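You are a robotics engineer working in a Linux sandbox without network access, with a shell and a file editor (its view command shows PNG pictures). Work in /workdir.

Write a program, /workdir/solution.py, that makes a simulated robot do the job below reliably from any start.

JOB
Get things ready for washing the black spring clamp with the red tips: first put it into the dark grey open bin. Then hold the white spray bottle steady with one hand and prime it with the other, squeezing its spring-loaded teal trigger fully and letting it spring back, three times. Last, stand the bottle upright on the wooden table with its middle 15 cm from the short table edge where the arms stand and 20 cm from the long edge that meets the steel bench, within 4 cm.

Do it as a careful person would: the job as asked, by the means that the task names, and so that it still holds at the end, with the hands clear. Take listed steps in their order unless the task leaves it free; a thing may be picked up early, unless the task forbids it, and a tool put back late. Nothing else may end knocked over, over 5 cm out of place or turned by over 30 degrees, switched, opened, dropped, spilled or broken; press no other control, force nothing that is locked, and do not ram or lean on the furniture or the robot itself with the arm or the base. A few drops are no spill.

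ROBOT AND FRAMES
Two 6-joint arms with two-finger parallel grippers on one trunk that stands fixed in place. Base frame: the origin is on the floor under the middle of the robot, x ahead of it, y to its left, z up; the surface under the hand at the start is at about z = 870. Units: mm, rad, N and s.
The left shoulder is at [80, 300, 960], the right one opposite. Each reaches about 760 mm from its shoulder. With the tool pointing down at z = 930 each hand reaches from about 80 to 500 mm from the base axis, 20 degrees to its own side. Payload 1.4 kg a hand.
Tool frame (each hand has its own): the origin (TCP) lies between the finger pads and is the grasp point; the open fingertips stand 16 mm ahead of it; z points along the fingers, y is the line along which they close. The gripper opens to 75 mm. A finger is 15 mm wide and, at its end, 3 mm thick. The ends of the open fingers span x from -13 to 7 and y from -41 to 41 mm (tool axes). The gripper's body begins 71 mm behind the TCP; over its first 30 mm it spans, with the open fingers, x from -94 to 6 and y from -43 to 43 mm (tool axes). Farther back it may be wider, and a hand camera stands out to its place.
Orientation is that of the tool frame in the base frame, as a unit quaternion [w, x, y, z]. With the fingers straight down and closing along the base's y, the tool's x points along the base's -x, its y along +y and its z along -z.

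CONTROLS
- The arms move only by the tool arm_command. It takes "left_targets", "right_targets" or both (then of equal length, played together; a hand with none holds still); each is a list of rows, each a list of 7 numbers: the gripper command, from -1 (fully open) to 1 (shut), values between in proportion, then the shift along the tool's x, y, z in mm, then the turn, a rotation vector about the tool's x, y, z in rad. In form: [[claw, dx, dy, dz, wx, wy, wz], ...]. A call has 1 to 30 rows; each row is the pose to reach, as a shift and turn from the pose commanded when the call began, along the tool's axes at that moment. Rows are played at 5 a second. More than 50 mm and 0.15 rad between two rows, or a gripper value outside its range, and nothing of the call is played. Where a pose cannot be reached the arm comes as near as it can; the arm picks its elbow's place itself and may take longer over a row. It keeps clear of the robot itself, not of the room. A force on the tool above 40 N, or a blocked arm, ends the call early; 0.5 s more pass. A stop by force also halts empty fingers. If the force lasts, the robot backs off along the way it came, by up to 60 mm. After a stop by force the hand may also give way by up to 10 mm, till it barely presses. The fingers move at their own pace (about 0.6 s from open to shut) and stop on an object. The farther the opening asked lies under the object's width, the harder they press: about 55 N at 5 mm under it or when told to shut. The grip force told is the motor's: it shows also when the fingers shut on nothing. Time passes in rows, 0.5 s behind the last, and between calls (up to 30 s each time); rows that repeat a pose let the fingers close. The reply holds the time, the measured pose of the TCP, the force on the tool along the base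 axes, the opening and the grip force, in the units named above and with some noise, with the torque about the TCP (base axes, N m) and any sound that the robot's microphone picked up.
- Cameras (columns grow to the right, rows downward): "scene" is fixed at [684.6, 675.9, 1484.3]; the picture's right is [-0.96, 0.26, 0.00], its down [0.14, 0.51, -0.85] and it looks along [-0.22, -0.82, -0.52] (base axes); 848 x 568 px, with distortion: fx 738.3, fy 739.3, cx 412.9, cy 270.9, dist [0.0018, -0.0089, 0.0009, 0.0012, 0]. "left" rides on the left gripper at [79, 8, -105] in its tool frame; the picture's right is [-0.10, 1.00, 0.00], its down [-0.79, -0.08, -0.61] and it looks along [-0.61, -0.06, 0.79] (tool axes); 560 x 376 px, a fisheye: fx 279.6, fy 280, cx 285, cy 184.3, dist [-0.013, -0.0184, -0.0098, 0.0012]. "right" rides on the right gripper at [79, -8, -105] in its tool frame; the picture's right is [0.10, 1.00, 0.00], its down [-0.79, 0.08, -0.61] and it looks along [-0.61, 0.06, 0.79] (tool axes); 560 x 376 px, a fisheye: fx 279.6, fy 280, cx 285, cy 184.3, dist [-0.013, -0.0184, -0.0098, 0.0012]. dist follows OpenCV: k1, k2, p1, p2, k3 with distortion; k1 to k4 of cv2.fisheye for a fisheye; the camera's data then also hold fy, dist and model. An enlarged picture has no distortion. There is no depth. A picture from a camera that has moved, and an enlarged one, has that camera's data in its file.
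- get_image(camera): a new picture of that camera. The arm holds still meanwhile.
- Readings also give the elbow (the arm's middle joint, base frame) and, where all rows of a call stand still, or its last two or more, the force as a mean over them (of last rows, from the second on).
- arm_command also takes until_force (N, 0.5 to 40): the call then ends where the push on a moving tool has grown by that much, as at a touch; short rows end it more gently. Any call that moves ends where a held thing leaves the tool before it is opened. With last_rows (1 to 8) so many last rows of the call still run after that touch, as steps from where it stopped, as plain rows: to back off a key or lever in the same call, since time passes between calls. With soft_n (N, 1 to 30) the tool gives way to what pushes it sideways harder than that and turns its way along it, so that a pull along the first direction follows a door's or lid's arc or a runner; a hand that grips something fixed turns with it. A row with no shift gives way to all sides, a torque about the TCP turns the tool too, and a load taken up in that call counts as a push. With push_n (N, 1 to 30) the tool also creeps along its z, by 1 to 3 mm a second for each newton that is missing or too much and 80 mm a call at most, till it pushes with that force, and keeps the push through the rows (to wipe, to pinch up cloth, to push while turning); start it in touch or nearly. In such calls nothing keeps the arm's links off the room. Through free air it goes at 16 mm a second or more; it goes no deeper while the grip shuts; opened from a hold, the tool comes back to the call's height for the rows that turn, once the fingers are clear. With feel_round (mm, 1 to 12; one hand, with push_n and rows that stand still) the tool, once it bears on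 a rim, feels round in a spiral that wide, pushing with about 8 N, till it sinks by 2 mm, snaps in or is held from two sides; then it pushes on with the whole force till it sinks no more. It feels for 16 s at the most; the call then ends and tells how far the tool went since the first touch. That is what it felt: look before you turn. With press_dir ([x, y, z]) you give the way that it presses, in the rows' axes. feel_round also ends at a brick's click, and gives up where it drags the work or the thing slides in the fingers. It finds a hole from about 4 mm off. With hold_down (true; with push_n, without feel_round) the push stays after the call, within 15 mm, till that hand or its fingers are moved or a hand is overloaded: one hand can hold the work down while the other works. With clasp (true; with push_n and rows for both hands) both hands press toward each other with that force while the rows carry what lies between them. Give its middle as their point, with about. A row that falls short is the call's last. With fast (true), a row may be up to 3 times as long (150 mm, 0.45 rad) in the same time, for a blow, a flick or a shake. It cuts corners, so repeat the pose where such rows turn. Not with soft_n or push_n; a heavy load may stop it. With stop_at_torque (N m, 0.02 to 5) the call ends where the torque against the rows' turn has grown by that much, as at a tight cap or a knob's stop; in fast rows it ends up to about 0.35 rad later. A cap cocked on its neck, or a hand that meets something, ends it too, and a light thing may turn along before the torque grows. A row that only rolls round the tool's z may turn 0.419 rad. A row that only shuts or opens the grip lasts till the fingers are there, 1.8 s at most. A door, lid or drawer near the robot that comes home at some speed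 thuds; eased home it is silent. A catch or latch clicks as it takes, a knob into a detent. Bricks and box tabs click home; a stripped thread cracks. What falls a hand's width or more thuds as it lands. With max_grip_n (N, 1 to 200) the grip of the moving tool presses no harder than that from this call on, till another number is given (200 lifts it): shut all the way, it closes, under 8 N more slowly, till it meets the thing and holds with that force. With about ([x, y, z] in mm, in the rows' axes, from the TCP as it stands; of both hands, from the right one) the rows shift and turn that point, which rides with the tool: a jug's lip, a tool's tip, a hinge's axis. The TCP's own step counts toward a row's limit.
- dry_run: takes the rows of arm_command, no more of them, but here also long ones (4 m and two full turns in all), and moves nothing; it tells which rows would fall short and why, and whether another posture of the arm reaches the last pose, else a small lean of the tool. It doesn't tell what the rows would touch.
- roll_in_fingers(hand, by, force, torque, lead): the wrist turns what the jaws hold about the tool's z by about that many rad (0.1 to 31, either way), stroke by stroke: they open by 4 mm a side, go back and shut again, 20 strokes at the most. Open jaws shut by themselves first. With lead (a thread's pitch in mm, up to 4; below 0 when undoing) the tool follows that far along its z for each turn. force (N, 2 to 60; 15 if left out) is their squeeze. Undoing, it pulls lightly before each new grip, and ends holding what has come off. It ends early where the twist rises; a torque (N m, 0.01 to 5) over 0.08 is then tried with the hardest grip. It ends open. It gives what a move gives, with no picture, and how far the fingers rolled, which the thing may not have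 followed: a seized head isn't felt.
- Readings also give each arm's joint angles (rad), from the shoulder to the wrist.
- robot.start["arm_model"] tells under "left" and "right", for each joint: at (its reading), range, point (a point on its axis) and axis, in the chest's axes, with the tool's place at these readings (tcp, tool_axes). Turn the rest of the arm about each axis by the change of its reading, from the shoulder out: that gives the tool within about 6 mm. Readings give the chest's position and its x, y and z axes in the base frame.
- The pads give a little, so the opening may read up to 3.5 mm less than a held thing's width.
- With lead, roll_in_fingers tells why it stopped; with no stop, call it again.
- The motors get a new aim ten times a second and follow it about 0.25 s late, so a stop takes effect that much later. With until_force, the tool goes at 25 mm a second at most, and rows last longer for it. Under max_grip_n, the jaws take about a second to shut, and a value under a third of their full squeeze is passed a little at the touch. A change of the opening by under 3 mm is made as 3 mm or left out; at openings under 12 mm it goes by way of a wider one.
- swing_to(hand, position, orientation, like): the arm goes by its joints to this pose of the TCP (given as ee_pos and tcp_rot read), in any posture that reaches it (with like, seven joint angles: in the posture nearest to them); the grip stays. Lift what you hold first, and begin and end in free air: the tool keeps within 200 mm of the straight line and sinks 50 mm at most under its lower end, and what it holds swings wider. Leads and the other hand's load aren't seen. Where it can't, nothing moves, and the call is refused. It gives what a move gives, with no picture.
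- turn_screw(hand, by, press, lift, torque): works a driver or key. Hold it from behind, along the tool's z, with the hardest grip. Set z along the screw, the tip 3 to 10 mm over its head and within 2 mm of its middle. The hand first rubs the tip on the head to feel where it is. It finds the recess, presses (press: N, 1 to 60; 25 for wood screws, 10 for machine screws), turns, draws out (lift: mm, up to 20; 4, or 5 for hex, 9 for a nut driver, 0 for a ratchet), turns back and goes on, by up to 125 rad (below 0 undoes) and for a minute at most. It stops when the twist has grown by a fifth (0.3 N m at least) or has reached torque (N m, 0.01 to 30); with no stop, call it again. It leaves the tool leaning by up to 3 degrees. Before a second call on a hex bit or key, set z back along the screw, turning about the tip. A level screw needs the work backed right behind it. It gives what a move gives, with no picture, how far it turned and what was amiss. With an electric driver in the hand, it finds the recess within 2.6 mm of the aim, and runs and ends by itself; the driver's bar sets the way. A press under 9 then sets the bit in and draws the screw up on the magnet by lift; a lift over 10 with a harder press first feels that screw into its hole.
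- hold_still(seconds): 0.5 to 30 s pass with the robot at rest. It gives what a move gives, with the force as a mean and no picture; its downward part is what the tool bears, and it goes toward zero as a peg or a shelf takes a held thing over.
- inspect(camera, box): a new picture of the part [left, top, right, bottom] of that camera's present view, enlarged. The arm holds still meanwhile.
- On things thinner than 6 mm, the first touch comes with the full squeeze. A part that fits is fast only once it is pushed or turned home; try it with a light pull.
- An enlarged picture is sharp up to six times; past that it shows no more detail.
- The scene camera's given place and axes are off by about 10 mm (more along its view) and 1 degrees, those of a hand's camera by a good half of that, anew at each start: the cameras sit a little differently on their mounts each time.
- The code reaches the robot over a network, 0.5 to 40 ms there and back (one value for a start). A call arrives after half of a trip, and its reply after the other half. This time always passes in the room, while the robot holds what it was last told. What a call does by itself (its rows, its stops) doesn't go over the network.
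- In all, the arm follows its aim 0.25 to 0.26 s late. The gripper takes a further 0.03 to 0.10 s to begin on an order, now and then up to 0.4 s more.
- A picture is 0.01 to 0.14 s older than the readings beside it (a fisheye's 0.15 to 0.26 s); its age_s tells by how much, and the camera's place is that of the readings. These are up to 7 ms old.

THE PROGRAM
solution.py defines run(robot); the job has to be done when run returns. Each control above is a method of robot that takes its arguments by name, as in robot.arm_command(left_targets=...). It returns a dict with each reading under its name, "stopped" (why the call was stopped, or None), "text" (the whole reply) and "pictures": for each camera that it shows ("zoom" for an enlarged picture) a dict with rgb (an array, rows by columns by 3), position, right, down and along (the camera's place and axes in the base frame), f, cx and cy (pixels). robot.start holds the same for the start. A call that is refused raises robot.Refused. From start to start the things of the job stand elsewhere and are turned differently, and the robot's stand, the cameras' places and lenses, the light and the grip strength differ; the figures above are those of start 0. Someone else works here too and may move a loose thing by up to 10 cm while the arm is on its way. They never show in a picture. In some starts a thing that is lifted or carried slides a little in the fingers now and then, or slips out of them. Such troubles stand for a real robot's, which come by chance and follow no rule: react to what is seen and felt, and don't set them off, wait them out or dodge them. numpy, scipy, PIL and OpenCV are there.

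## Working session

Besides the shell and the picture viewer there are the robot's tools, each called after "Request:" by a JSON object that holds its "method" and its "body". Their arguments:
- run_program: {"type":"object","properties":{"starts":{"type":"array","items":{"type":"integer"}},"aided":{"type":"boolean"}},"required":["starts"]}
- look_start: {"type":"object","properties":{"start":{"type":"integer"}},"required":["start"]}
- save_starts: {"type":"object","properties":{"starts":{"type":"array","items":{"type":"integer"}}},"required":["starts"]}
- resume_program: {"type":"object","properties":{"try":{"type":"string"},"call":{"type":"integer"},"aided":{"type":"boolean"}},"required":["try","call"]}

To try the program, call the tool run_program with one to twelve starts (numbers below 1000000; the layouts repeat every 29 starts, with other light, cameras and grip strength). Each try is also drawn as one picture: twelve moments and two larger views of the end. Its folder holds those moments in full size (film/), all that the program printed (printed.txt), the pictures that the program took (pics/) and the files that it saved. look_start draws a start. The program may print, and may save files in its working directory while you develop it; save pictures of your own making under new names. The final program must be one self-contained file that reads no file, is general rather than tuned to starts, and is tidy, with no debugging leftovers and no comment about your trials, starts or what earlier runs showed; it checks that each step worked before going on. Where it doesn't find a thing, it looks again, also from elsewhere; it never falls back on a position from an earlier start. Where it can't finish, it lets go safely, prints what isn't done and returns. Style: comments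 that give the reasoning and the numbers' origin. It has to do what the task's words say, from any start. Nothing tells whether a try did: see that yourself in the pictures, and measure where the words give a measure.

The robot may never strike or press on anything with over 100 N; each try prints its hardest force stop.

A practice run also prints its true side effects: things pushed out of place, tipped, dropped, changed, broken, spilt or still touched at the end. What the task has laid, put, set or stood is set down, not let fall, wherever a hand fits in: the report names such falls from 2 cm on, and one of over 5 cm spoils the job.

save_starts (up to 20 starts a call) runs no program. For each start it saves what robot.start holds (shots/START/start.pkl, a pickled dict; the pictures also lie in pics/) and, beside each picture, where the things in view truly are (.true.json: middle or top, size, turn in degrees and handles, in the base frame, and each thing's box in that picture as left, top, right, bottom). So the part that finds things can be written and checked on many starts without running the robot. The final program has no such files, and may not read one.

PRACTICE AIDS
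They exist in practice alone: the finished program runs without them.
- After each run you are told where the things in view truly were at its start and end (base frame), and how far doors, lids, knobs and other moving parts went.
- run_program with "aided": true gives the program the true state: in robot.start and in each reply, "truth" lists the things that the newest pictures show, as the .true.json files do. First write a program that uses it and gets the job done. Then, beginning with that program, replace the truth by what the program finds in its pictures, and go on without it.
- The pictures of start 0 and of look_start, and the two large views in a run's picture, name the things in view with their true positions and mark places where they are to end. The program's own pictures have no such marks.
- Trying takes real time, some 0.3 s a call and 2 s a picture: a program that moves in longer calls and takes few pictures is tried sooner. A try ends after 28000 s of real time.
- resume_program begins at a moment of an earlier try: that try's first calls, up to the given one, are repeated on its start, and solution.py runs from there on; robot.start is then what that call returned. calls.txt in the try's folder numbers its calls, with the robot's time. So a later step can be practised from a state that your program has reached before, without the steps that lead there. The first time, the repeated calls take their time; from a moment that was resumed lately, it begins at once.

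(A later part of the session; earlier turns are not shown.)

```bash
cd /workdir && cat dev/src/35_world.py dev/src/45_room.py dev/src/50_sight.py
```

```text
# ---------------------------------------------------------------- what stands where

def spread(mm, degrees):
    """Covariance of a pose from its sigmas along and about the base's x, y, z."""
    return np.diag(np.r_[np.broadcast_to(mm, 3), np.radians(np.broadcast_to(degrees, 3))] ** 2)


STANDING = spread((30, 30, 0.2), (0.1, 0.1, 15))


class Body:
    def __init__(self, T, shape=None):
        self.T, self.shape = T, shape


class World:
    """Poses of the things, the scene camera and the hands, with their joint covariance.

    No camera's pose is told well enough to work by (the hands' are several degrees off), but the things'
    shapes are known and they stand on a level table. So each picture is used to fit the camera and the
    things to each other: the models' outlines are pulled onto the colour edges, as in a Kalman filter."""

    def __init__(self):
        self.bodies, self.cov = {}, np.zeros((0, 0))
        self.screens = []  # the robot's parts, which hide things: (shape, body, pose on that body)

    def __getitem__(self, name):
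        return self.bodies[name].T

    def __contains__(self, name):
        return name in self.bodies

    def slot(self, name):
        return 6 * list(self.bodies).index(name) + np.arange(6)

    def forget(self, name):
        if name in self:
            keep = np.setdiff1d(np.arange(len(self.cov)), self.slot(name))
            self.cov = self.cov[np.ix_(keep, keep)]
            del self.bodies[name]

    def put(self, name, body, cov):
        self.forget(name)
        self.bodies[name] = body
        self.cov = np.pad(self.cov, (0, 6))
        self.cov[-6:, -6:] = cov

    def loosen(self, name, cov):
        self.cov[np.ix_(self.slot(name), self.slot(name))] += cov

    def things(self):
        return [name for name, body in self.bodies.items() if body.shape is not None]

    def snapshot(self):
        return {name: (body, body.T) for name, body in self.bodies.items()}, self.cov.copy()

    def restore(self, snapshot):
        self.bodies, self.cov = {name: body for name, (body, _) in snapshot[0].items()}, snapshot[1].copy()
        for body, T in snapshot[0].values():
            body.T = T

    def first_hit(self, eye, points, solids):
        """Range and colour of what the rays meet first. Any ray through the robot is unreadable."""
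        depth, colour = np.full(len(points), np.inf), np.full(len(points), "", "U5")
        rays = points - eye
        rays /= np.linalg.norm(rays, axis=1, keepdims=True)
        for shape, T in solids:
            near = np.flatnonzero(np.linalg.norm(np.cross(rays, apply(T, shape.middle) - eye), axis=1) < shape.radius)
            if len(near):
                d, c = shape.cast(T, eye, points[near])
                d[np.isfinite(d) & (c == "robot")] = 0
                closer = d < depth[near]
                depth[near[closer]], colour[near[closer]] = d[closer], c[closer]
        return depth, colour

    def solids(self):
        things = [(self.bodies[name].shape, self[name]) for name in self.things()]
        return things + [(shape, body.T @ T) for shape, body, T in self.screens]

    def contour(self, view, name):
        """The part of a thing's outline that should show as a colour edge in this view."""
        body, eye = self.bodies[name], view.eye
        pixel = np.linalg.norm(apply(body.T, body.shape.middle) - eye) / view.f
        points, normals, colours = body.shape.outline(body.T, eye, np.clip(2 * pixel, 2.0, 5.0))
        seen = view.project(points)[1]
        points, normals, colours = points[seen], normals[seen], colours[seen]
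        solids = self.solids()
        outside = self.first_hit(eye, points + 2.5 * normals, solids)[1]
        depth, inside = self.first_hit(eye, points - 0.5 * normals, solids)
        own = body.shape.cast(body.T, eye, points - 0.5 * normals)[0]
        keep = (inside == colours) & (own <= depth) & (outside != colours) & (outside != "robot")
        return points[keep], normals[keep], colours[keep]

    def fit(self, view, names, reaches=(8, 6, 4, 3, 3)):
        """Update all poses from the named things' edges in one picture."""
        prior = np.linalg.inv(self.cov)
        moved = np.zeros(len(prior))
        carrier = self.slot(next(n for n, b in self.bodies.items() if b is view.carrier))
        information = prior
        for reach in reaches:
            rows = []
            for name in names:
                points, normals, colours = self.contour(view, name)
                if len(points) < 6:
                    continue
                offset, height, pixel = view.edges(points, normals, colours, reach)
                J = np.zeros((len(points), len(prior)))
                for slot, T, sign in ((self.slot(name), self[name], 1), (carrier, view.carrier.T, -1)):
                    J[:, slot] = sign * np.c_[normals, np.cross(points - T[:3, 3], normals)]
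                # Neighbouring samples share their errors: a thing counts as 30 samples at the most.
                sigma = np.hypot(0.6 * pixel, 0.5)
                weight = height / sigma ** 2 * min(0.5, 30 / len(points))
                rows.append(np.c_[offset, weight, np.maximum(sigma, 0.3 * reach * pixel), J])
            if not rows:
                break
            rows = np.vstack(rows)
            offset, weight, scale, J = rows[:, 0], rows[:, 1], rows[:, 2], rows[:, 3:]
            step = np.zeros(len(prior))
            for widen in (2, 1, 1):
                w = weight / (1 + ((offset - J @ step) / (widen * scale)) ** 2) ** 1.5
                information = prior + J.T @ (w[:, None] * J)
                step = np.linalg.solve(information, J.T @ (w * offset) - prior @ moved)
            moved += step
            for body, change in zip(self.bodies.values(), step.reshape(-1, 6)):
                body.T = pose(from_rotvec(change[3:]) @ body.T[:3, :3], body.T[:3, 3] + change[:3])
        self.cov = np.linalg.inv(information)

    def align(self, view, names, degrees):
        """Turn a hand's camera, by up to so many degrees, till the outlines of the named things lie
        roughly on their colours. This brings them within the reach of fit."""
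        parts = [self.contour(view, name) for name in names]
        parts = [[column[::1 + len(part[0]) // 50] for column in part] for part in parts if len(part[0]) > 10]
        if not parts:
            return
        points, normals, colours = (np.concatenate(column) for column in zip(*parts))
        pixel = np.linalg.norm(points - view.eye, axis=1, keepdims=True) / view.f
        maps = {colour: cv2.GaussianBlur(view.maps[colour], (0, 0), 2.0) for colour in set(colours)}
        swings = np.radians(np.arange(-degrees, degrees + 0.1, 0.75))
        turns = box(swings, swings, np.radians(np.linspace(-degrees, degrees, 7)))
        camera, score = view.camera, -0.1 * np.sum(turns ** 2, 1) / np.radians(degrees) ** 2 * len(points) * 0.3
        for sign in (1, -1):
            local = apply(inverse(camera), points - sign * 4 * pixel * normals) @ from_rotvec(turns)
            pixels, seen = view.project(local, np.eye(4))
            for colour in maps:
                score += sign * np.sum((lookup(maps[colour], pixels[:, colours == colour]) - 0.5) * seen[:, colours == colour], 1)
        view.carrier.T = camera @ pose(from_rotvec(turns[score.argmax()]), (0, 0, 0)) @ inverse(view.mount)

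    def support(self, view, name):
        """Share of a thing's visible outline that lies on a matching edge, and that outline's length in
        samples. The colours count alike, so that the small red or teal parts have their say."""
        points, normals, colours = self.contour(view, name)
        if len(points) < 6:
            return 0.0, len(points)
        offset, height, pixel = view.edges(points, normals, colours, 4)
        good = (height > 0) & (abs(offset) < np.maximum(1.5 * pixel, 2.0))
        # The same colour on both sides, as of the bottle before a white wall, says little either way.
        across = points[:, None] + np.multiply.outer(pixel, (-3, 3))[..., None] * normals[:, None]
        say = np.where(~good & (view.read(colours, view.project(across)[0]).min(1) > 0.5), 0.3, 1)
        groups = [colours == colour for colour in set(colours)]
        shares = [good[g].sum() / say[g].sum() for g in groups]
        return np.average(shares, weights=[min(say[g].sum(), 15) for g in groups]), len(points)

    def search(self, view, shape, key, period, area):
        """Likely poses of a shape standing in area (x0, x1, y0, y1), best first: a grid over place and
        turn, scored by the right colour just inside the outline and not just outside it. key is a point
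        of the shape and its colour, to skip hopeless places; period is the turn that leaves it alike."""
        eye, found = view.eye, []
        rows, columns = view.rgb.shape[:2]
        # Where other things or the robot cover the picture, there is no evidence either way.
        covered = np.zeros((rows, columns), np.uint8)
        for other, T in self.solids():
            for corners in other.corners:
                pixels, seen = view.project(apply(T, corners))
                if seen.any() and np.all(abs(pixels) < 4000):
                    cv2.fillConvexPoly(covered, cv2.convexHull(pixels.astype(np.int32)), 1)
        free = 1 - cv2.dilate(covered, np.ones((3, 3), np.uint8)).astype(np.float32)
        pixel = np.linalg.norm(np.array([area[0], (area[2] + area[3]) / 2, TABLE_Z]) - eye) / view.f
        maps = {c: cv2.GaussianBlur((view.maps[c] - 0.5) * free, (0, 0), 1.5 / pixel) for c in set(shape.colours)}
        tile, step = 120.0, 6.0
        offsets = box(*[np.arange(step / 2 - tile / 2, tile / 2, step)] * 2, [0])
        for centre in box(np.arange(area[0] + tile / 2, area[1] + tile / 2, tile),
                          np.arange(area[2] + tile / 2, area[3] + tile / 2, tile), [TABLE_Z]):
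            for yaw in np.arange(0, period - 0.01, np.radians(9)):
                T = pose(turn(2, yaw), centre)
                pixels, seen = view.project(apply(T, key[0]) + offsets)
                likely = offsets[seen & (lookup(maps[key[1]], pixels[None])[0] > -0.2)]
                if not len(likely):
                    continue
                points, normals, colours = shape.outline(T, eye, shape.radius / 10)
                depth, outside = shape.cast(T, eye, points + 4 * normals)
                rim = np.isinf(depth) | (outside != colours)
                rim &= shape.cast(T, eye, points - 0.5 * normals)[1] == colours
                scores, weights = [], []
                for colour in set(colours[rim]):
                    X, N = points[rim & (colours == colour)], normals[rim & (colours == colour)]
                    inner, outer = (lookup(maps[colour], view.project(likely[:, None] + X + d * N)[0]) for d in (-3.5, 4))
                    # A wrong colour inside refutes a pose; the same colour outside may be a neighbour.
                    scores.append(np.mean(inner + np.minimum(inner, 0) - outer, 1))
                    weights.append(min(len(X), 12))
                if scores:
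                    score = np.average(scores, axis=0, weights=weights)
                    found.append((score.max(), pose(T[:3, :3], centre + likely[score.argmax()])))
        distinct = []
        for score, T in sorted(found, key=lambda pair: -pair[0]):
            if score > 0.15 and all(gap(T, U)[0] > 15 or abs(wrap(yaw_of(T) - yaw_of(U), period)) > 0.4 for U in distinct):
                distinct.append(T)
                if len(distinct) == 4:
                    break
        return distinct

    def crowded(self, name):
        """Whether a thing's pose puts it into another thing, which means that it was mistaken."""
        corners = np.vstack(self.bodies[name].shape.corners)
        core = apply(self[name], 0.7 * corners + 0.3 * corners.mean(0))
        return any(Shape([("", np.vstack(self.bodies[other].shape.corners))]).distance(self[other], core, 5).min() < -4
                   for other in self.things() if other != name and {name, other} != {"clamp", "bin"})

    def adopt(self, view, name, shape, candidates, cov=STANDING):
        """Fit each candidate pose and keep the best, if its outline is really there."""
        self.forget(name)
        before, best, best_score = self.snapshot(), None, 0.0
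        for T in candidates:
            self.put(name, Body(T, shape), cov)
            self.fit(view, [name], (8, 6, 6, 4, 3, 3))
            share, count = self.support(view, name)
            if share > 0.5 and count >= 20 and share * count ** 0.3 > best_score and not self.crowded(name):
                best, best_score = self.snapshot(), share * count ** 0.3
            self.restore(before)
        if best:
            self.restore(best)
        return best is not None


# How each thing is looked for: shape, a telltale point with its colour, and its turn of symmetry.
# In this order the big and plain things come first and explain what they hide of the others.
THINGS = {"bottle": (BOTTLE, ((0, 0, 216), "teal"), 2 * np.pi),
          "bin": (BIN, ((0, 0, 40), "dark"), np.pi),
          "tub": (TUB, ((0, 0, 25), "red"), np.pi),
          "block1": (BLOCK, ((0, 0, 30), "dark"), 2 * np.pi),
          "block2": (BLOCK, ((0, 0, 30), "dark"), 2 * np.pi),
          "clamp": (CLAMP, ((0, 53, 14), "red"), 2 * np.pi)}
WORK_AREA = (440, 920, -480, 480)  # all that the arms can get near



# ---------------------------------------------------------------- keeping clear
FAR = 40.0  # clearances are not told apart beyond this


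class Field:
    """Signed distance to a union of convex parts, up to FAR, looked up in a 2 mm grid."""

    def __init__(self, parts):
        corners = np.vstack(parts)
        self.origin = corners.min(0) - FAR - 2
        axes = [np.arange(a, b + FAR + 4, 2.0) for a, b in zip(self.origin, corners.max(0))]
        solid = np.zeros([len(axis) for axis in axes], bool)
        for part in parts:
            ranges = [np.flatnonzero((axis > a - 1) & (axis < b + 1)) for axis, a, b in zip(axes, part.min(0), part.max(0))]
            cells = np.stack(np.meshgrid(*[axis[r] for axis, r in zip(axes, ranges)], indexing="ij"), -1)
            planes = np.unique(ConvexHull(part).equations.round(5), axis=0)
            solid[np.ix_(*ranges)] |= np.max(cells @ planes[:, :3].T + planes[:, 3], -1) < 0.8
        distance = distance_transform_edt(~solid) - distance_transform_edt(solid)
        self.grid = np.minimum(2 * distance, FAR).astype(np.float32)

    def __call__(self, x, y, z):
        cells = [np.clip((v - o) * 0.5 + 0.5, 0, n - 1).astype(np.intp)
                 for v, o, n in zip((x, y, z), self.origin.tolist(), self.grid.shape)]
        return self.grid[tuple(cells)]


class HandRoom:
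    """Distance from a hand to points."""

    def __init__(self):
        self.finger, self.body = Field(finger_parts(0, (0, 3, 6, 9))[3:]), Field(PALM + CAMERA)

    def __call__(self, T, width, points):
        """Batch in T (n, 4, 4): the least distance from the hand at that opening to the points."""
        out = np.full(len(T), FAR)
        for i in range(0, len(T), 200):
            part = T[i:i + 200]
            # Nothing of the hand is farther than 150 mm from this point of it.
            middles = apply(part, np.array([0.0, 0.0, -90.0]))
            near = np.all((points > middles.min(0) - 150 - FAR) & (points < middles.max(0) + 150 + FAR), axis=1)
            if near.any():
                back = inverse(part).astype(np.float32)
                x, y, z = np.moveaxis(back[:, :3, :3] @ points[near].T.astype(np.float32) + back[:, :3, 3:], 1, 0)
                out[i:i + 200] = np.minimum(self.finger(x, abs(y) - float(width) / 2, z), self.body(x, y, z)).min(1)
        return out


def minimise(cost, ranges, tries=1500, seed=None):
    """Random search that closes in on its best finds. cost takes one array per (low, high) range.
    A seed is an earlier answer to start from. Gives the best values and their cost."""
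    random = np.random.default_rng(0)
    low, high = np.array(ranges, float).T
    x = random.uniform(low, high, (tries, len(low)))
    if seed is not None:
        x[0] = np.clip(seed, low, high)
    c = cost(*x.T)
    for width, count in zip(0.16 * 0.68 ** np.arange(8), (24, 20, 16, 12, 8, 6, 4, 3)):
        best = np.argsort(c)[:count]
        new = x[random.choice(best, 200)] + random.normal(0, width, (200, len(low))) * (high - low)
        new = np.clip(new, low, high)
        x, c = np.vstack([x[best], new]), np.r_[c[best], cost(*new.T)]
    return x[c.argmin()], c.min()


def short_of(value, wanted):
    return np.maximum(wanted - value, 0)


# ---------------------------------------------------------------- looking

class Sight:
    """Keeps the world and the hands' errors up to date from pictures."""

    def __init__(self, robot, hands):
        self.robot, self.hands, self.world = robot, hands, World()
        self.world.put("scene", Body(camera_pose(robot.start["pictures"]["scene"])), spread(10, 1))

    def take(self, hand=None):
        """A new view from a hand or else from the scene camera."""
        world, name = self.world, hand.side if hand else "scene"
        picture = self.robot.get_image(camera=name)["pictures"][name]
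        if hand:
            world.put(name, Body(hand.T), spread(8, 3))
        world.screens = []
        for other in self.hands:
            if other is hand:
                world.screens += [(shape, world.bodies[name], T) for shape, T in hand.parts(2, with_camera=False)]
            else:
                world.screens += [(shape, Body(other.T), T) for shape, T in other.parts(6 if hand else 12)]
                world.screens += [(shape, Body(T), np.eye(4)) for shape, T in zip(LINKS, other.kin.links(other.q))]
        return View(picture, world.bodies[name], hand.mount if hand else np.eye(4))

    def find(self, view, name):
        """Look for a thing: within 13 cm of its last place if it had one, as others move things by up to 10.
        If it does not show, it is still reckoned with where it was."""
        world, (shape, key, period) = self.world, THINGS[name]
        before, last = world.snapshot(), [world[name]] if name in world else []
        world.forget(name)
        areas = [np.repeat(T[:2, 3], 2) + [-180, 180, -180, 180] for T in last] + [WORK_AREA]
        for area in areas:
            if world.adopt(view, name, shape, last + world.search(view, shape, key, period, area)):
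                return True
        world.restore(before)
        return False

    def look(self, hand=None, target=None):
        """Take a picture and fit the camera and the things to it. Gives the view and the things that it shows
        where they are now held to be."""
        world, view = self.world, self.take(hand)
        for name in world.things():
            # Anything may have been nudged. The target is to go by this picture more than by earlier ones.
            mm, degrees = (5, 4) if name == target else (0.5, 0.3)
            world.loosen(name, spread((mm, mm, 0), (0, 0, degrees)))
        before, trusted = world.snapshot(), world.things()
        while True:
            if hand:
                world.align(view, trusted, 6)
            world.fit(view, trusted, (12, 9, 6, 4, 3, 3))
            shown = {name: world.support(view, name) for name in trusted}
            shown = {name: share for name, (share, count) in shown.items() if count >= 25}
            worst = min(shown, key=shown.get, default=None)
            if worst is None or shown[worst] > (0.6 if worst == target else 0.4):
                break
            # It has been moved, and must not pull the camera along.
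            trusted.remove(worst)
            world.restore(before)
        # A look without a target is a survey: it also tries for the things that have not been seen yet.
        held = [other.load[0] for other in self.hands if other.load]
        missing = [name for name, (shape, _, _) in THINGS.items() if name not in shown and shape not in held
                   and (name == target or name not in trusted and (name in world or not target))]
        shown = set(shown) | {name for name in missing if self.find(view, name)}
        if hand and shown:
            hand.error = inverse(hand.read) @ view.carrier.T
        return view, shown

    def look_at_load(self, hand):
        """Fit the pose of what a hand carries, which may have slid in the fingers. Gives the share of its
        outline that was found."""
        shape, held = hand.load
        world, fingers = World(), Body(hand.T)
        world.put("hand", fingers, spread(0.1, 0.05))
        world.put("load", Body(hand.T @ held, shape), spread(4, 5))
        world.screens = [(hand_shape(round(hand.width), 1, False), fingers, np.eye(4))]
        view = View(self.robot.get_image(camera=hand.side)["pictures"][hand.side], fingers, hand.mount)
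        world.fit(view, ["load"], (20, 16, 12, 9, 6, 4, 3, 3))
        share, count = world.support(view, "load")
        if share > 0.5:
            hand.load = shape, inverse(fingers.T) @ world["load"]
        return share
```

```bash
cd /workdir && cat dev/src/55_plan.py dev/src/60_job.py dev/x_debug.py dev/x_fall.py dev/x_model.py
```

```text
# ---------------------------------------------------------------- planning
# Costs are in millimetres of clearance. Poses are good to 2 or 3 mm after a close look, so less than
# 7 mm of clearance or of reach counts heavily, and a plan that costs over FEASIBLE is not used.
FEASIBLE = 45.0


def tight(room, wanted=20.0):
    return 0.4 * short_of(room, wanted) + 3 * short_of(room, 7) + 10 * short_of(room, 3)


# Where the clamp can be pinched as it lies: middle x and y, turn of the line across, opening to come
# down with, and a cost that grows with the distance from its weight, which is at the waist.
CLAMP_SITES = ((0, 1, 0, 56, 0), (0, 26, 0, 64, 4), (0, 24, 0.3, 62, 4), (0, 24, -0.3, 62, 4),
               (-20, -38, -0.38, 32, 6), (20, -38, 0.38, 32, 6))
TIP_HEIGHT = 2.5  # of the lower fingertip over the table; the clamp is 16.5 high
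HEAD_GRIP_HEIGHT = 254.0  # the middle of the bottle's head
LIFT = 20.0  # of the carried bottle: clear of the table whatever the arm's sag, and harmless if it slips


class Planner:
    """Chooses poses and ways that the arms can reach and that keep clear of everything known."""

    def __init__(self, world, hands):
        self.world, self.hands, self.hand_room = world, hands, HandRoom()

    def obstacles(self, hand, without=()):
        """Points on all that a hand has to keep clear of, but for the table."""
        world = self.world
        clouds = [apply(world[name], world.bodies[name].shape.cloud) for name in world.things() if name not in without]
        clouds += [apply(other.T @ T, shape.cloud) for other in self.hands if other is not hand for shape, T in other.parts(0)]
        return np.vstack(clouds)

    def room(self, T, width, points):
        """Batch: the hand's clearance from the points, and that of its body and camera from the table."""
        return np.minimum(self.hand_room(T, width, points), apply(T, np.vstack(PALM + CAMERA))[..., 2].min(-1) - TABLE_Z)

    def load_room(self, shape, T, without=()):
        """Batch: clearance of a carried shape from the other things."""
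        world, points = self.world, apply(T, shape.cloud[::len(shape.cloud) // 150])
        return np.min([np.full(len(T), FAR)] + [world.bodies[name].shape.distance(world[name], points, FAR).min(-1)
                                                for name in world.things() if name not in without], axis=0)

    def route(self, hand, q):
        """A joint path to q through free air: straight if there is room, else over as high an arch as it takes."""
        points, best = self.obstacles(hand), None
        for up, down in ((0, 0), (0, 50), (50, 0), (60, 60), (120, 120), (200, 200), (300, 300)):
            vias = hand.q, hand.raised(hand.q, up), hand.raised(q, down), q
            path = np.vstack([np.linspace(a, b, 25) for a, b in zip(vias, vias[1:])])
            T, links = hand.poses(path), hand.kin.links(path)
            room = np.minimum(self.room(T, hand.width, points), T[:, 2, 3] - TABLE_Z)
            if hand.load:
                shape, held = hand.load
                room = np.minimum.reduce([room, self.load_room(shape, T @ held),
                                          apply(T @ held, shape.cloud)[..., 2].min(-1) - TABLE_Z])
            # The wrist and the pitch joint's housing, as balls.
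            for centre in (links[2][:, :3, 3], apply(links[2], -WRIST_LINK * UP)):
                room = np.minimum(room, np.linalg.norm(centre[:, None] - points[::5], axis=2).min(1) - 45)
            # On the way, 25 mm covers the arm's lag and its unknown error. Near the ends it has what it has.
            along = np.r_[0, np.cumsum(np.linalg.norm(np.diff(T[:, :3, 3], axis=0), axis=1))]
            wanted = np.minimum(25, np.minimum(room[0] + 0.15 * along, room[-1] + 0.15 * (along[-1] - along)) - 3)
            lack = np.max(wanted - room)
            if np.all(path[:, 1] > hand.kin.low[1]) and (best is None or lack < best[0] - 1):
                best = lack, path
            if lack <= 0:
                break
        if best[0] > 10:
            raise Failed(f"no free way for the {hand.side} hand")
        return best[1]

    def pinch(self, hand, earlier=None):
        """How to take the clamp: (cost, pose, opening, choice). An earlier choice is tried first."""
        clamp, points = self.world["clamp"], self.obstacles(hand, without=["clamp"])
        own = apply(clamp, CLAMP.cloud)

        def plan(site, way, seed=None):
            x, y, across, opening, price = CLAMP_SITES[site]
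            tips = box((4, -3), (-opening / 2 - 3, opening / 2 + 3), [14.5])

            def poses(skew, tilt, dip):
                R = turn(2, yaw_of(clamp) + across + skew + way * np.pi / 2) @ turn(0, tilt) @ turn(1, np.pi / 2 + dip)
                place = apply(clamp, np.array([x, y, 0.0])) - R @ [-2, 0, 7]  # that point of the pads meets the clamp
                place[..., 2] = TABLE_Z + TIP_HEIGHT - (R[..., 2, :] @ tips.T).min(-1)
                return pose(R, place)

            def cost(skew, tilt, dip):
                T = poses(skew, tilt, dip)
                q, reach = hand.solve(T)
                # Skewed jaws turn the clamp as they close. Tilted ones leave one fingertip higher on its side.
                total = price + tight(reach, 15) + 12 * abs(skew) + 25 * skew ** 2 + 2 * short_of(3, (opening - 13) * abs(tilt))
                ok = total < 2 * FEASIBLE
                total[~ok] += 100
                if ok.any():
                    above = hand.poses(hand.raised(q[ok], 25))
                    total[ok] += tight(np.minimum(self.room(T[ok], opening, points), self.room(above, opening, points)))
                    total[ok] += 2 * short_of(self.hand_room(T[ok], opening, own), 7)
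                return total

            choice, least = minimise(cost, ((-0.45, 0.45), (-0.4, 0.4), (0.5, 1.7)), 600, seed)
            return least, poses(*choice), opening, (site, way, choice)

        if earlier:
            again = plan(*earlier[3])
            if again[0] < earlier[0] + 8:
                return again
        return min((plan(site, way) for site in range(len(CLAMP_SITES)) for way in (-1, 1)), key=lambda found: found[0])

    def release(self, hand, opening, earlier=None):
        """How to lay the held clamp into the bin: (cost, pose, fall, choice). The arm is too short to point
        straight down into a far bin, so the hand leans over the rim and gets as low as that allows."""
        bin_, held, points = self.world["bin"], hand.load[1], self.obstacles(hand)
        corners, middle = apply(held, np.vstack(CLAMP.corners)), apply(held, CLAMP.middle)
        bearing = np.arctan2(*(bin_[:3, 3] - hand.kin.root)[1::-1])
        floor = TABLE_Z + BIN_WALL

        def poses(x, y, height, heading, dip, roll):
            R = aimed(bearing + heading, dip, roll)
            place = apply(bin_, np.stack([x, y, 0 * x], -1)) - R @ middle
            place[..., 2] = floor + height - (R[..., 2, :] @ corners.T).min(-1)
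            return pose(R, place)

        def fall(T):
            return apply(T, middle)[..., 2] - floor - CLAMP.middle[2]

        def cost(x, y, height, *turns):
            T = poses(x, y, height, *turns)
            q, reach = hand.solve(T)
            total = tight(reach, 10) + 0.6 * fall(T) + 0.3 * height + 1.5 * short_of(17, fall(T))
            stages = [T] + [hand.poses(hand.raised(q, up)) for up in (30, 60)]
            walls = np.full(len(T), FAR)
            for stage in stages:
                inside = apply(inverse(bin_) @ stage, corners)
                gaps = (np.array(BIN_HALF) - BIN_WALL - abs(inside[..., :2])).min(-1)
                walls = np.minimum(walls, (gaps + short_of(BIN_HEIGHT, inside[..., 2])).min(-1))
            total += tight(walls, 12)
            ok = total < 4 * FEASIBLE
            total[~ok] += 300
            if ok.any():
                total[ok] += tight(np.min([self.room(stage[ok], opening, points) for stage in stages], axis=0), 12)
            return total

        ranges = (-25, 25), (-25, 25), (2, 40), (-1.2, 1.2), (0.4, 1.7), (-1.0, 1.0)
        choice, least = minimise(cost, ranges, 4000, earlier and earlier[3])
        return least, poses(*choice), fall(poses(*choice)), choice

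    def head_grip(self, hand, earlier=None):
        """How to take the bottle: (cost, pose, choice). The jaws take its head from the nozzle's side and from
        a little above. So it hangs upright by its own weight, and the trigger below stays free."""
        bottle, points = self.world["bottle"], self.obstacles(hand, without=["bottle"])
        own = apply(bottle, BOTTLE.cloud[BOTTLE.cloud[:, 2] > 100])

        def poses(skew, dip, forward):
            place = np.stack([forward, 0 * forward, HEAD_GRIP_HEIGHT + 0 * forward], -1)
            return bottle @ pose(aimed(np.pi + skew, dip), place) @ shift(5, 0, -5)

        def cost(skew, dip, forward):
            T = poses(skew, dip, forward)
            return (tight(hand.solve(T)[1], 25) + tight(self.room(T, FULL_OPENING, points), 30)
                    + tight(self.hand_room(T, FULL_OPENING, own), 9)
                    + 20 * abs(skew) + 15 * abs(dip - 0.5) + 0.4 * forward)

        choice, least = minimise(cost, ((-0.5, 0.5), (-0.3, 1.2), (0, 25)), 500, earlier and earlier[2])
        return least, poses(*choice), choice

    @staticmethod
    def squeeze_pose(dip):
        """Batch: the priming hand in the bottle's frame. It comes from the side and slightly from below, under
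        the other hand, with its jaws round the back of the collar and the trigger's lower end."""
        return pose(aimed(np.pi / 2, dip), [(TRIGGER_FRONT - COLLAR_RADIUS) / 2, -6, 198])

    def spot_cost(self, holder, spots, corner):
        """Batch: cost of carrying the held bottle to places on the table."""
        start = holder.T @ holder.load[1]
        way = np.min([self.load_room(BOTTLE, pose(spots[:, :3, :3], start[:3, 3] + share * (spots[:, :3, 3] - start[:3, 3])))
                      for share in (0.4, 0.7)], axis=0)
        foot = apply(inverse(corner) @ spots, BOTTLE.corners[0][:24])[..., :2].min((1, 2))
        return (tight(holder.solve(spots @ inverse(holder.load[1]))[1], 25) + tight(self.load_room(BOTTLE, spots), 35)
                + 0.3 * short_of(way, 25) + tight(foot - 15, 25))

    def priming_spot(self, holder, squeezer, corner, goal):
        """Where to stand the held bottle so that both hands reach it: (cost, its pose, the squeezing hand's dip)."""
        points = self.obstacles(holder)
        points = points[:len(points) - len(squeezer.parts(0)[0][0].cloud)]
        grip = inverse(holder.load[1])
        beside = np.vstack([apply(grip, holder.parts(0)[0][0].cloud), BOTTLE.cloud[BOTTLE.cloud[:, 2] > 226]])
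        dips = np.linspace(-0.45, 0, 10)
        between = self.hand_room(self.squeeze_pose(dips), FULL_OPENING, beside)

        def poses(x, y, yaw):
            return corner @ pose(turn(2, yaw), np.stack([x, y, 0 * x], -1))

        def cost(x, y, yaw, dip):
            spots = poses(x, y, yaw)
            total = self.spot_cost(holder, spots, corner) + tight(np.interp(dip, dips, between), 12) + 5 * abs(dip + 0.2)
            # Well off its last place, since standing it there is a later step.
            total += short_of(np.linalg.norm(spots[:, :3, 3] - goal, axis=1), 75)
            total += 0.01 * np.linalg.norm(spots[:, :3, 3] - goal, axis=1) + 2 * abs(yaw - np.pi)
            for back in (0, -STAND_OFF):
                T = spots @ self.squeeze_pose(dip) @ shift(z=back)
                total += tight(squeezer.solve(T)[1], 35) / 2 + tight(self.room(T, FULL_OPENING, points), 30) / 2
            return total

        choice, least = minimise(cost, ((50, 300), (50, 420), (np.pi - 0.6, np.pi + 1.2), (dips[0], dips[-1])), 600)
        return least, poses(*choice[:3]), choice[3]

    def last_spot(self, holder, corner, goal):
        """The bottle's pose at the goal, turned as suits the arm."""
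        def cost(yaw):
            return self.spot_cost(holder, pose(turn(2, yaw), goal), corner) + 5 * abs(yaw - np.pi)

        return pose(turn(2, minimise(cost, [(np.pi - 1.2, np.pi + 1.2)], 50)[0][0]), goal)


STAND_OFF = 60.0  # a hand looks once more from this far before it closes in on the bottle


# ---------------------------------------------------------------- the job
GOAL = np.array([150.0, 200.0, 0.0])  # from the table's short edge and from its bench edge
STROKES = 3
TRIES = 4


def lookout(x, y, heading=0.0):
    """A hand's pose 16 cm over the near end of the table, from where its camera overlooks it."""
    return pose(aimed(heading, 1.3), [x, y, TABLE_Z + 160])


class Job:
    def __init__(self, robot):
        self.robot = robot
        self.hands = self.left, self.right = Hand(robot, "left"), Hand(robot, "right")
        self.sight = Sight(robot, self.hands)
        self.world = self.sight.world
        self.plan = Planner(self.world, self.hands)
        self.corner = None

    def travel(self, hand, T):
        hand.follow(self.plan.route(hand, hand.joints(T)), 22.0 if hand.load else 32.0)

    def park(self, hand):
        self.travel(hand, lookout(410, hand.kin.root[1]))

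    def survey(self):
        self.sight.look()
        for hand in self.hands:
            hand.swing(hand.raised(hand.q, 80))
        self.right.grip(0)  # shut jaws hide less
        for y, heading in ((-230, 0.1), (-150, 0.1), (-330, 0.0)):
            self.travel(self.right, lookout(410, y, heading))
            view, shown = self.sight.look(self.right)
            corner, clarity = table_corner(self.world, view)
            if shown and clarity > 0.45:
                self.corner = corner
                break
        self.park(self.right)
        self.travel(self.left, pose(aimed(-0.15, 1.13), [500, 240, TABLE_Z + 190]))
        self.sight.look(self.left)

    def see(self, hand, name):
        if name not in self.sight.look(hand, name)[1]:
            raise Failed(f"the {name} is not where it was")

    def clear_pose(self, hand, T, width, wanted):
        """T, raised till the hand has the wanted clearance."""
        poses = hand.poses(hand.raised(hand.joints(T), np.arange(0, 200, 10)))
        room = self.plan.room(poses, width, self.plan.obstacles(hand))
        return poses[np.argmax(np.minimum(room, wanted))]

    def pick_clamp(self):
        hand, plan, stage = self.left, self.plan.pinch(self.left), 0
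        for _ in range(6):
            cost, T, opening, _ = plan
            if cost > FEASIBLE:
                raise Failed("the clamp lies where the hand cannot take it")
            if stage == 0:
                over = self.clear_pose(hand, shift(z=50) @ T @ shift(z=-60), opening, 28)
            else:
                over = hand.poses(hand.raised(hand.joints(T), 35))
            self.travel(hand, over)
            hand.grip(opening)
            self.see(hand, "clamp")
            plan = self.plan.pinch(hand, plan)
            distance, angle = gap(T, plan[1])
            stage = stage + 1 if distance < 25 and angle < 0.25 and plan[2] == opening and plan[0] < FEASIBLE else 0
            if stage == 2:
                break
        else:
            raise Failed("the clamp does not keep still")
        T = plan[1]
        over = hand.poses(hand.raised(hand.joints(T), 25))
        hand.glide(over)
        hand.settle(over)
        hand.swing(np.r_[hand.q[0], hand.joints(T)[1], hand.q[2:]], 8)
        hand.settle(T)
        hand.grip(0, 15)
        hand.grip(0, 40)
        if hand.width < 4:
            raise Failed("the jaws have missed the clamp")
        hand.load = CLAMP, inverse(hand.T) @ self.world["clamp"]
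        self.world.forget("clamp")
        hand.swing(hand.raised(hand.q, 70), 12)

    def lay_clamp(self):
        hand = self.left
        self.sight.look_at_load(hand)
        opening = hand.width + 12
        plan = self.plan.release(hand, opening)
        for height in (115, 90):
            self.travel(hand, hand.poses(hand.raised(hand.joints(plan[1]), height)))
            self.sight.look_at_load(hand)
            self.see(hand, "bin")
            plan = self.plan.release(hand, opening, plan)
        T = plan[1]
        over = hand.poses(hand.raised(hand.joints(T), 85))
        self.travel(hand, over)
        hand.settle(over)
        hand.swing(np.r_[hand.q[0], hand.joints(T)[1], hand.q[2:]], 10)
        hand.settle(T)
        hand.unload()
        hand.grip(opening)
        hand.swing(hand.raised(hand.q, 110), 12)

    def take_bottle(self):
        hand = self.right
        plan = self.plan.head_grip(hand)
        hand.grip(FULL_OPENING)
        for _ in range(4):
            cost, T, _ = plan
            if cost > FEASIBLE:
                raise Failed("the bottle stands where the hand cannot take it")
            self.travel(hand, T @ shift(z=-STAND_OFF - 40))
            self.see(hand, "bottle")
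            plan = self.plan.head_grip(hand, plan)
            if gap(T, plan[1])[0] < 25:
                break
        hand.glide(plan[1] @ shift(z=-30))
        self.see(hand, "bottle")
        T = self.plan.head_grip(hand, plan)[1]
        hand.glide(T)
        hand.settle(T)
        hand.grip(0, 10)
        hand.grip(0, 200)
        if abs(hand.width - 2 * HEAD_HALF_WIDTH) > 6:
            raise Failed("the jaws have missed the bottle's head")
        hand.load = BOTTLE, inverse(hand.T) @ self.world["bottle"]
        self.world.forget("bottle")
        self.sight.look_at_load(hand)

    def carry_bottle(self, spot):
        hand = self.right
        T = spot @ inverse(hand.load[1])
        lifted = shift(z=LIFT) @ hand.T
        for _ in range(4):
            hand.glide(lifted, 6)
            if lifted[2, 3] - hand.T[2, 3] < 4:
                break
        self.sight.look()
        hand.glide(shift(z=LIFT) @ T, 14)
        self.sight.look()
        self.sight.look_at_load(hand)
        T = spot @ inverse(hand.load[1])
        hand.settle(shift(z=LIFT) @ T)
        hand.glide(shift(z=6) @ T, 5)
        self.sight.look()
        load = hand.load
        hand.unload()
        hand.glide(T, 2)
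        hand.load = load
        self.sight.look()

    def prime(self, dip):
        hand, holder = self.left, self.right
        self.world.put("bottle", Body(holder.T @ holder.load[1], BOTTLE), spread((6, 6, 1), (1.5, 1.5, 3)))
        load, holder.load = holder.load, None
        hand.grip(FULL_OPENING)
        self.travel(hand, self.world["bottle"] @ self.plan.squeeze_pose(dip) @ shift(z=-STAND_OFF))
        self.see(hand, "bottle")
        hand.glide(self.world["bottle"] @ self.plan.squeeze_pose(dip) @ shift(z=-28))
        self.see(hand, "bottle")
        T = self.world["bottle"] @ self.plan.squeeze_pose(dip)
        hand.glide(T, 8)
        hand.settle(T)
        for force in (45, 45, 45):
            hand.grip(0, force)
            hand.grip(FULL_OPENING)
        hand.glide(T @ shift(z=-STAND_OFF))
        self.park(hand)
        self.world.forget("bottle")
        holder.load = load

    def let_go_of_bottle(self):
        hand = self.right
        self.world.put("bottle", Body(hand.T @ hand.load[1], BOTTLE), spread((6, 6, 1), (1.5, 1.5, 3)))
        hand.load = None
        hand.grip(FULL_OPENING)
        hand.glide(hand.T @ shift(z=-STAND_OFF - 40))
        self.park(hand)


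def run(robot):
    job = Job(robot)
    job.survey()
    job.pick_clamp()
    job.lay_clamp()
    job.park(job.left)
    job.take_bottle()
    goal = apply(job.corner, GOAL)
    cost, spot, dip = job.plan.priming_spot(job.right, job.left, job.corner, goal)
    job.carry_bottle(spot)
    job.prime(dip)
    job.carry_bottle(job.plan.last_spot(job.right, job.corner, goal))
    job.let_go_of_bottle()
    job.sight.look(target="bottle")

# ---- dev-only logging
import pickle,traceback,time as _time
from PIL import Image as _Im
_log=open('log.txt','w');_n=[0];_last=[None]
def L(*a): print(*a,file=_log,flush=True)
def _f(T): return '[%.0f %.0f %.0f|%s]'%(*T[:3,3],' '.join('%.0f'%v for v in np.degrees(Rotation.from_matrix(T[:3,:3]).as_euler('ZYX'))))
def _d(A,B): return '%s %s'%((B[:3,3]-A[:3,3]).round(1),np.degrees(rotvec(B[:3,:3]@A[:3,:3].T)).round(1))
def _overlay(W,view,tag):
    sc=1.5 if view.rgb.shape[1]<700 else 1
    im=cv2.resize(view.picture['rgb'],None,fx=sc,fy=sc,interpolation=cv2.INTER_CUBIC).copy()
    for n in W.things():
        X,N,C=W.contour(view,n)
        if not len(X): continue
        o,h,px=view.edges(X,N,C,4);uv=view.project(X)[0]
        for p,g in zip(uv,(h>0)&(abs(o)<np.maximum(1.5*px,2))): cv2.circle(im,tuple(((p+.5)*sc*8-4).astype(int)),7,(0,255,0) if g else (255,0,255),-1,cv2.LINE_AA,3)
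    if sc>1: im=im[::-1,::-1].copy()
    _n[0]+=1;cv2.putText(im,'%d %s'%(_n[0],tag),(5,22),0,.8,(255,255,0),2);_Im.fromarray(im).save('ov%02d.jpg'%_n[0],quality=85);return _n[0]
def _wrap(cls,name,after=None,before=None):
    f=getattr(cls,name)
    def g(self,*a,**k):
        b=before(self,*a,**k) if before else None
        r=f(self,*a,**k)
        if after: after(self,r,b,*a,**k)
        return r
    setattr(cls,name,g)
_fit=World.fit
def _fit2(self,view,*a,**k): _last[0]=(self,view);return _fit(self,view,*a,**k)
World.fit=_fit2
def _look(s,r,b,hand=None,target=None):
    v,sh=r;W=s.world;n=_overlay(W,v,hand.side if hand else 'scene')
    L(' look',n,hand.side if hand else 'scene',target,' '.join('%s%s %.0f/%d'%(k[:2],'' if k in sh else '?',100*x[0],x[1]) for k in W.things() for x in [W.support(v,k)] if x[1]),('err '+_d(hand.read,hand.T)) if hand else '',_f(W[target]) if target in W else '')
    for k in W.things():
        if k not in b or gap(b[k],W[k])[0]>8: L('   NEW',k,_f(W[k]))
_wrap(Sight,'look',_look,lambda s,*a,**k:{n:s.world[n] for n in s.world.things()})
_wrap(Sight,'look_at_load',lambda s,r,b,h:L(' load',_overlay(*_last[0],'load'),r if not isinstance(r,float) else round(r,2),_d(h.T@b,h.T@h.load[1]),'w',h.width,_f(h.T@h.load[1])),lambda s,h:h.load[1])
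_wrap(Arm,'follow',lambda s,r,b,path,*a,**k:L('  ',s.side[0],'#%d'%_calls[0],'move %.0f'%gap(b,s.read)[0],_f(s.T),'miss',_d(s.kin.forward(np.array(path[-1])),s.read),'F',np.round(_reply[0][s.side+'_force']),'w',s.width),lambda s,*a,**k:s.read)
_wrap(Arm,'grip',lambda s,r,b,*a,**k:L('  ',s.side[0],'#%d'%_calls[0],'grip',np.round(a),'w',s.width,'gf',_reply[0][s.side+'_grip_force'],'shift',_d(b,s.read),'R',_reply[0]['right_ee_pos']),lambda s,*a,**k:s.read)
_wrap(Planner,'pinch',lambda s,r,b,*a:L(' pinch %.0f'%r[0],_f(r[1]),r[3][:2],np.degrees(r[3][2]).round()))
_wrap(Planner,'release',lambda s,r,b,*a:L(' release %.0f fall %.0f'%(r[0],r[2]),_f(r[1]),r[3][:3].round(),np.degrees(r[3][3:]).round()))
_wrap(Planner,'head_grip',lambda s,r,b,*a:L(' head %.0f'%r[0],_f(r[1]),r[2].round(2)))
_wrap(Planner,'priming_spot',lambda s,r,b,*a:L(' spot %.0f'%r[0],_f(r[1]),round(r[2],2)))
for _m in [m for m in vars(Job) if m[0]!='_' and m not in('travel','see','clear_pose') and callable(vars(Job)[m])]:
    _wrap(Job,_m,None,lambda s,*a,_m=_m,**k:L(_m.upper()))
_calls=[0];_reply=[None]
class _Robot:
    def __init__(s,r): s._r=r
    def __getattr__(s,n):
        f=getattr(s._r,n)
        if not callable(f) or n=='Refused': return f
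        def g(**k):
            r=f(**k);_calls[0]+=1
            if 'left_force' in r: _reply[0]=r
            if r.get('stopped'): L('   STOPPED',r['stopped'])
            for line in r.get('text','').splitlines():
                if 'sound' in line or 'heard' in line or 'short' in line: L('   TEXT',line[:200],{k:v for k,v in r.items() if 'click' in str(v) and k!='text'})
            for t in r.get('truth') or []:
                if t['name'] in('spring clamp','spray bottle'): L('     truth',t['name'],[v for k,v in t.items() if k in('centre','yaw','tilt')])
            return r
        return g
_run=run
def run(robot):
    try: _run(_Robot(robot))
    except Exception: L(traceback.format_exc()[-900:]);print('EXC',traceback.format_exc()[-200:])
    L('cpu %.0f'%_time.process_time())

def _rel(self,hand,opening,earlier=None):
    bin_,held=self.world['bin'],hand.load[1]
    corners,middle=apply(held,np.vstack(CLAMP.corners)),apply(held,CLAMP.middle)
    R=aimed(np.radians(-1),np.radians(DIP));place=bin_[:3,3]-R@middle;place[2]=TABLE_Z+3+HEIGHT-(R[2]@corners.T).min()
    T=pose(R,place);return 0,T,apply(T,middle)[2]-TABLE_Z-11.5,np.zeros(6)
Planner.release=_rel
DIP,HEIGHT=50,40

MODEL={'left': {'at': [-0.00524, 0.46461, 0.0, 1.62281, 1.05261, 1.56626, -0.00454], 'range': [[-2.58309, 3.01942], [-1.53589, 2.05949], [0.0, 0.0], [0.03491, 3.05433], [-1.53589, 1.53589], [0.03491, 3.10669], [-2.05949, 2.05949]], 'point': [[60.0, 300.0, -40.9], [80.0, 300.1, 0.0], [80.0, 300.1, 0.0], [198.3, 300.7, 236.0], [440.9, 301.9, 167.2], [480.6, 302.2, 93.3], [441.1, 301.8, 57.9]], 'axis': [[0.0, 0.0, -1.0], [-0.0052, 1.0, 0.0], [0.0, 0.0, 0.0], [-0.0052, 1.0, 0.0], [-0.0052, 1.0, 0.0], [1.0, 0.0052, 0.0017], [-0.0017, 0.0045, 1.0]], 'slides': [False, False, False, False, False, False, False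], 'tcp': [397.4, 301.2, -73.2], 'tool_axes': [[-1.0, -0.0007, -0.0017], [-0.0007, 1.0, -0.0045], [0.0017, -0.0045, -1.0]]}, 'right': {'at': [0.00436, 0.46443, 0.0, 1.62734, 1.04266, 1.57586, -0.00419], 'range': [[-2.58309, 3.01942], [-1.53589, 2.05949], [0.0, 0.0], [0.03491, 3.05433], [-1.53589, 1.53589], [0.03491, 3.10669], [-2.05949, 2.05949]], 'point': [[60.0, -300.0, -40.9], [80.0, -299.9, 0.0], [80.0, -299.9, 0.0], [198.2, -299.4, 236.0], [440.6, -298.3, 166.1], [480.6, -298.1, 92.4], [441.4, -298.5, 56.8]], 'axis': [[0.0, 0.0, 1.0], [-0.0044, 1.0, 0.0], [0.0, 0.0, 0.0], [-0.0044, 1.0, 0.0], [-0.0044, 1.0, 0.0], [-1.0, -0.0044, -0.0072], [0.0072, -0.0051, -1.0]], 'slides': [False, False, False, False, False, False, False], 'tcp': [398.3, -299.5, -74.5], 'tool_axes': [[-0.9999, -0.0086, -0.0072], [-0.0085, 1.0, -0.0051], [0.0072, -0.0051, -1.0]]}}
```

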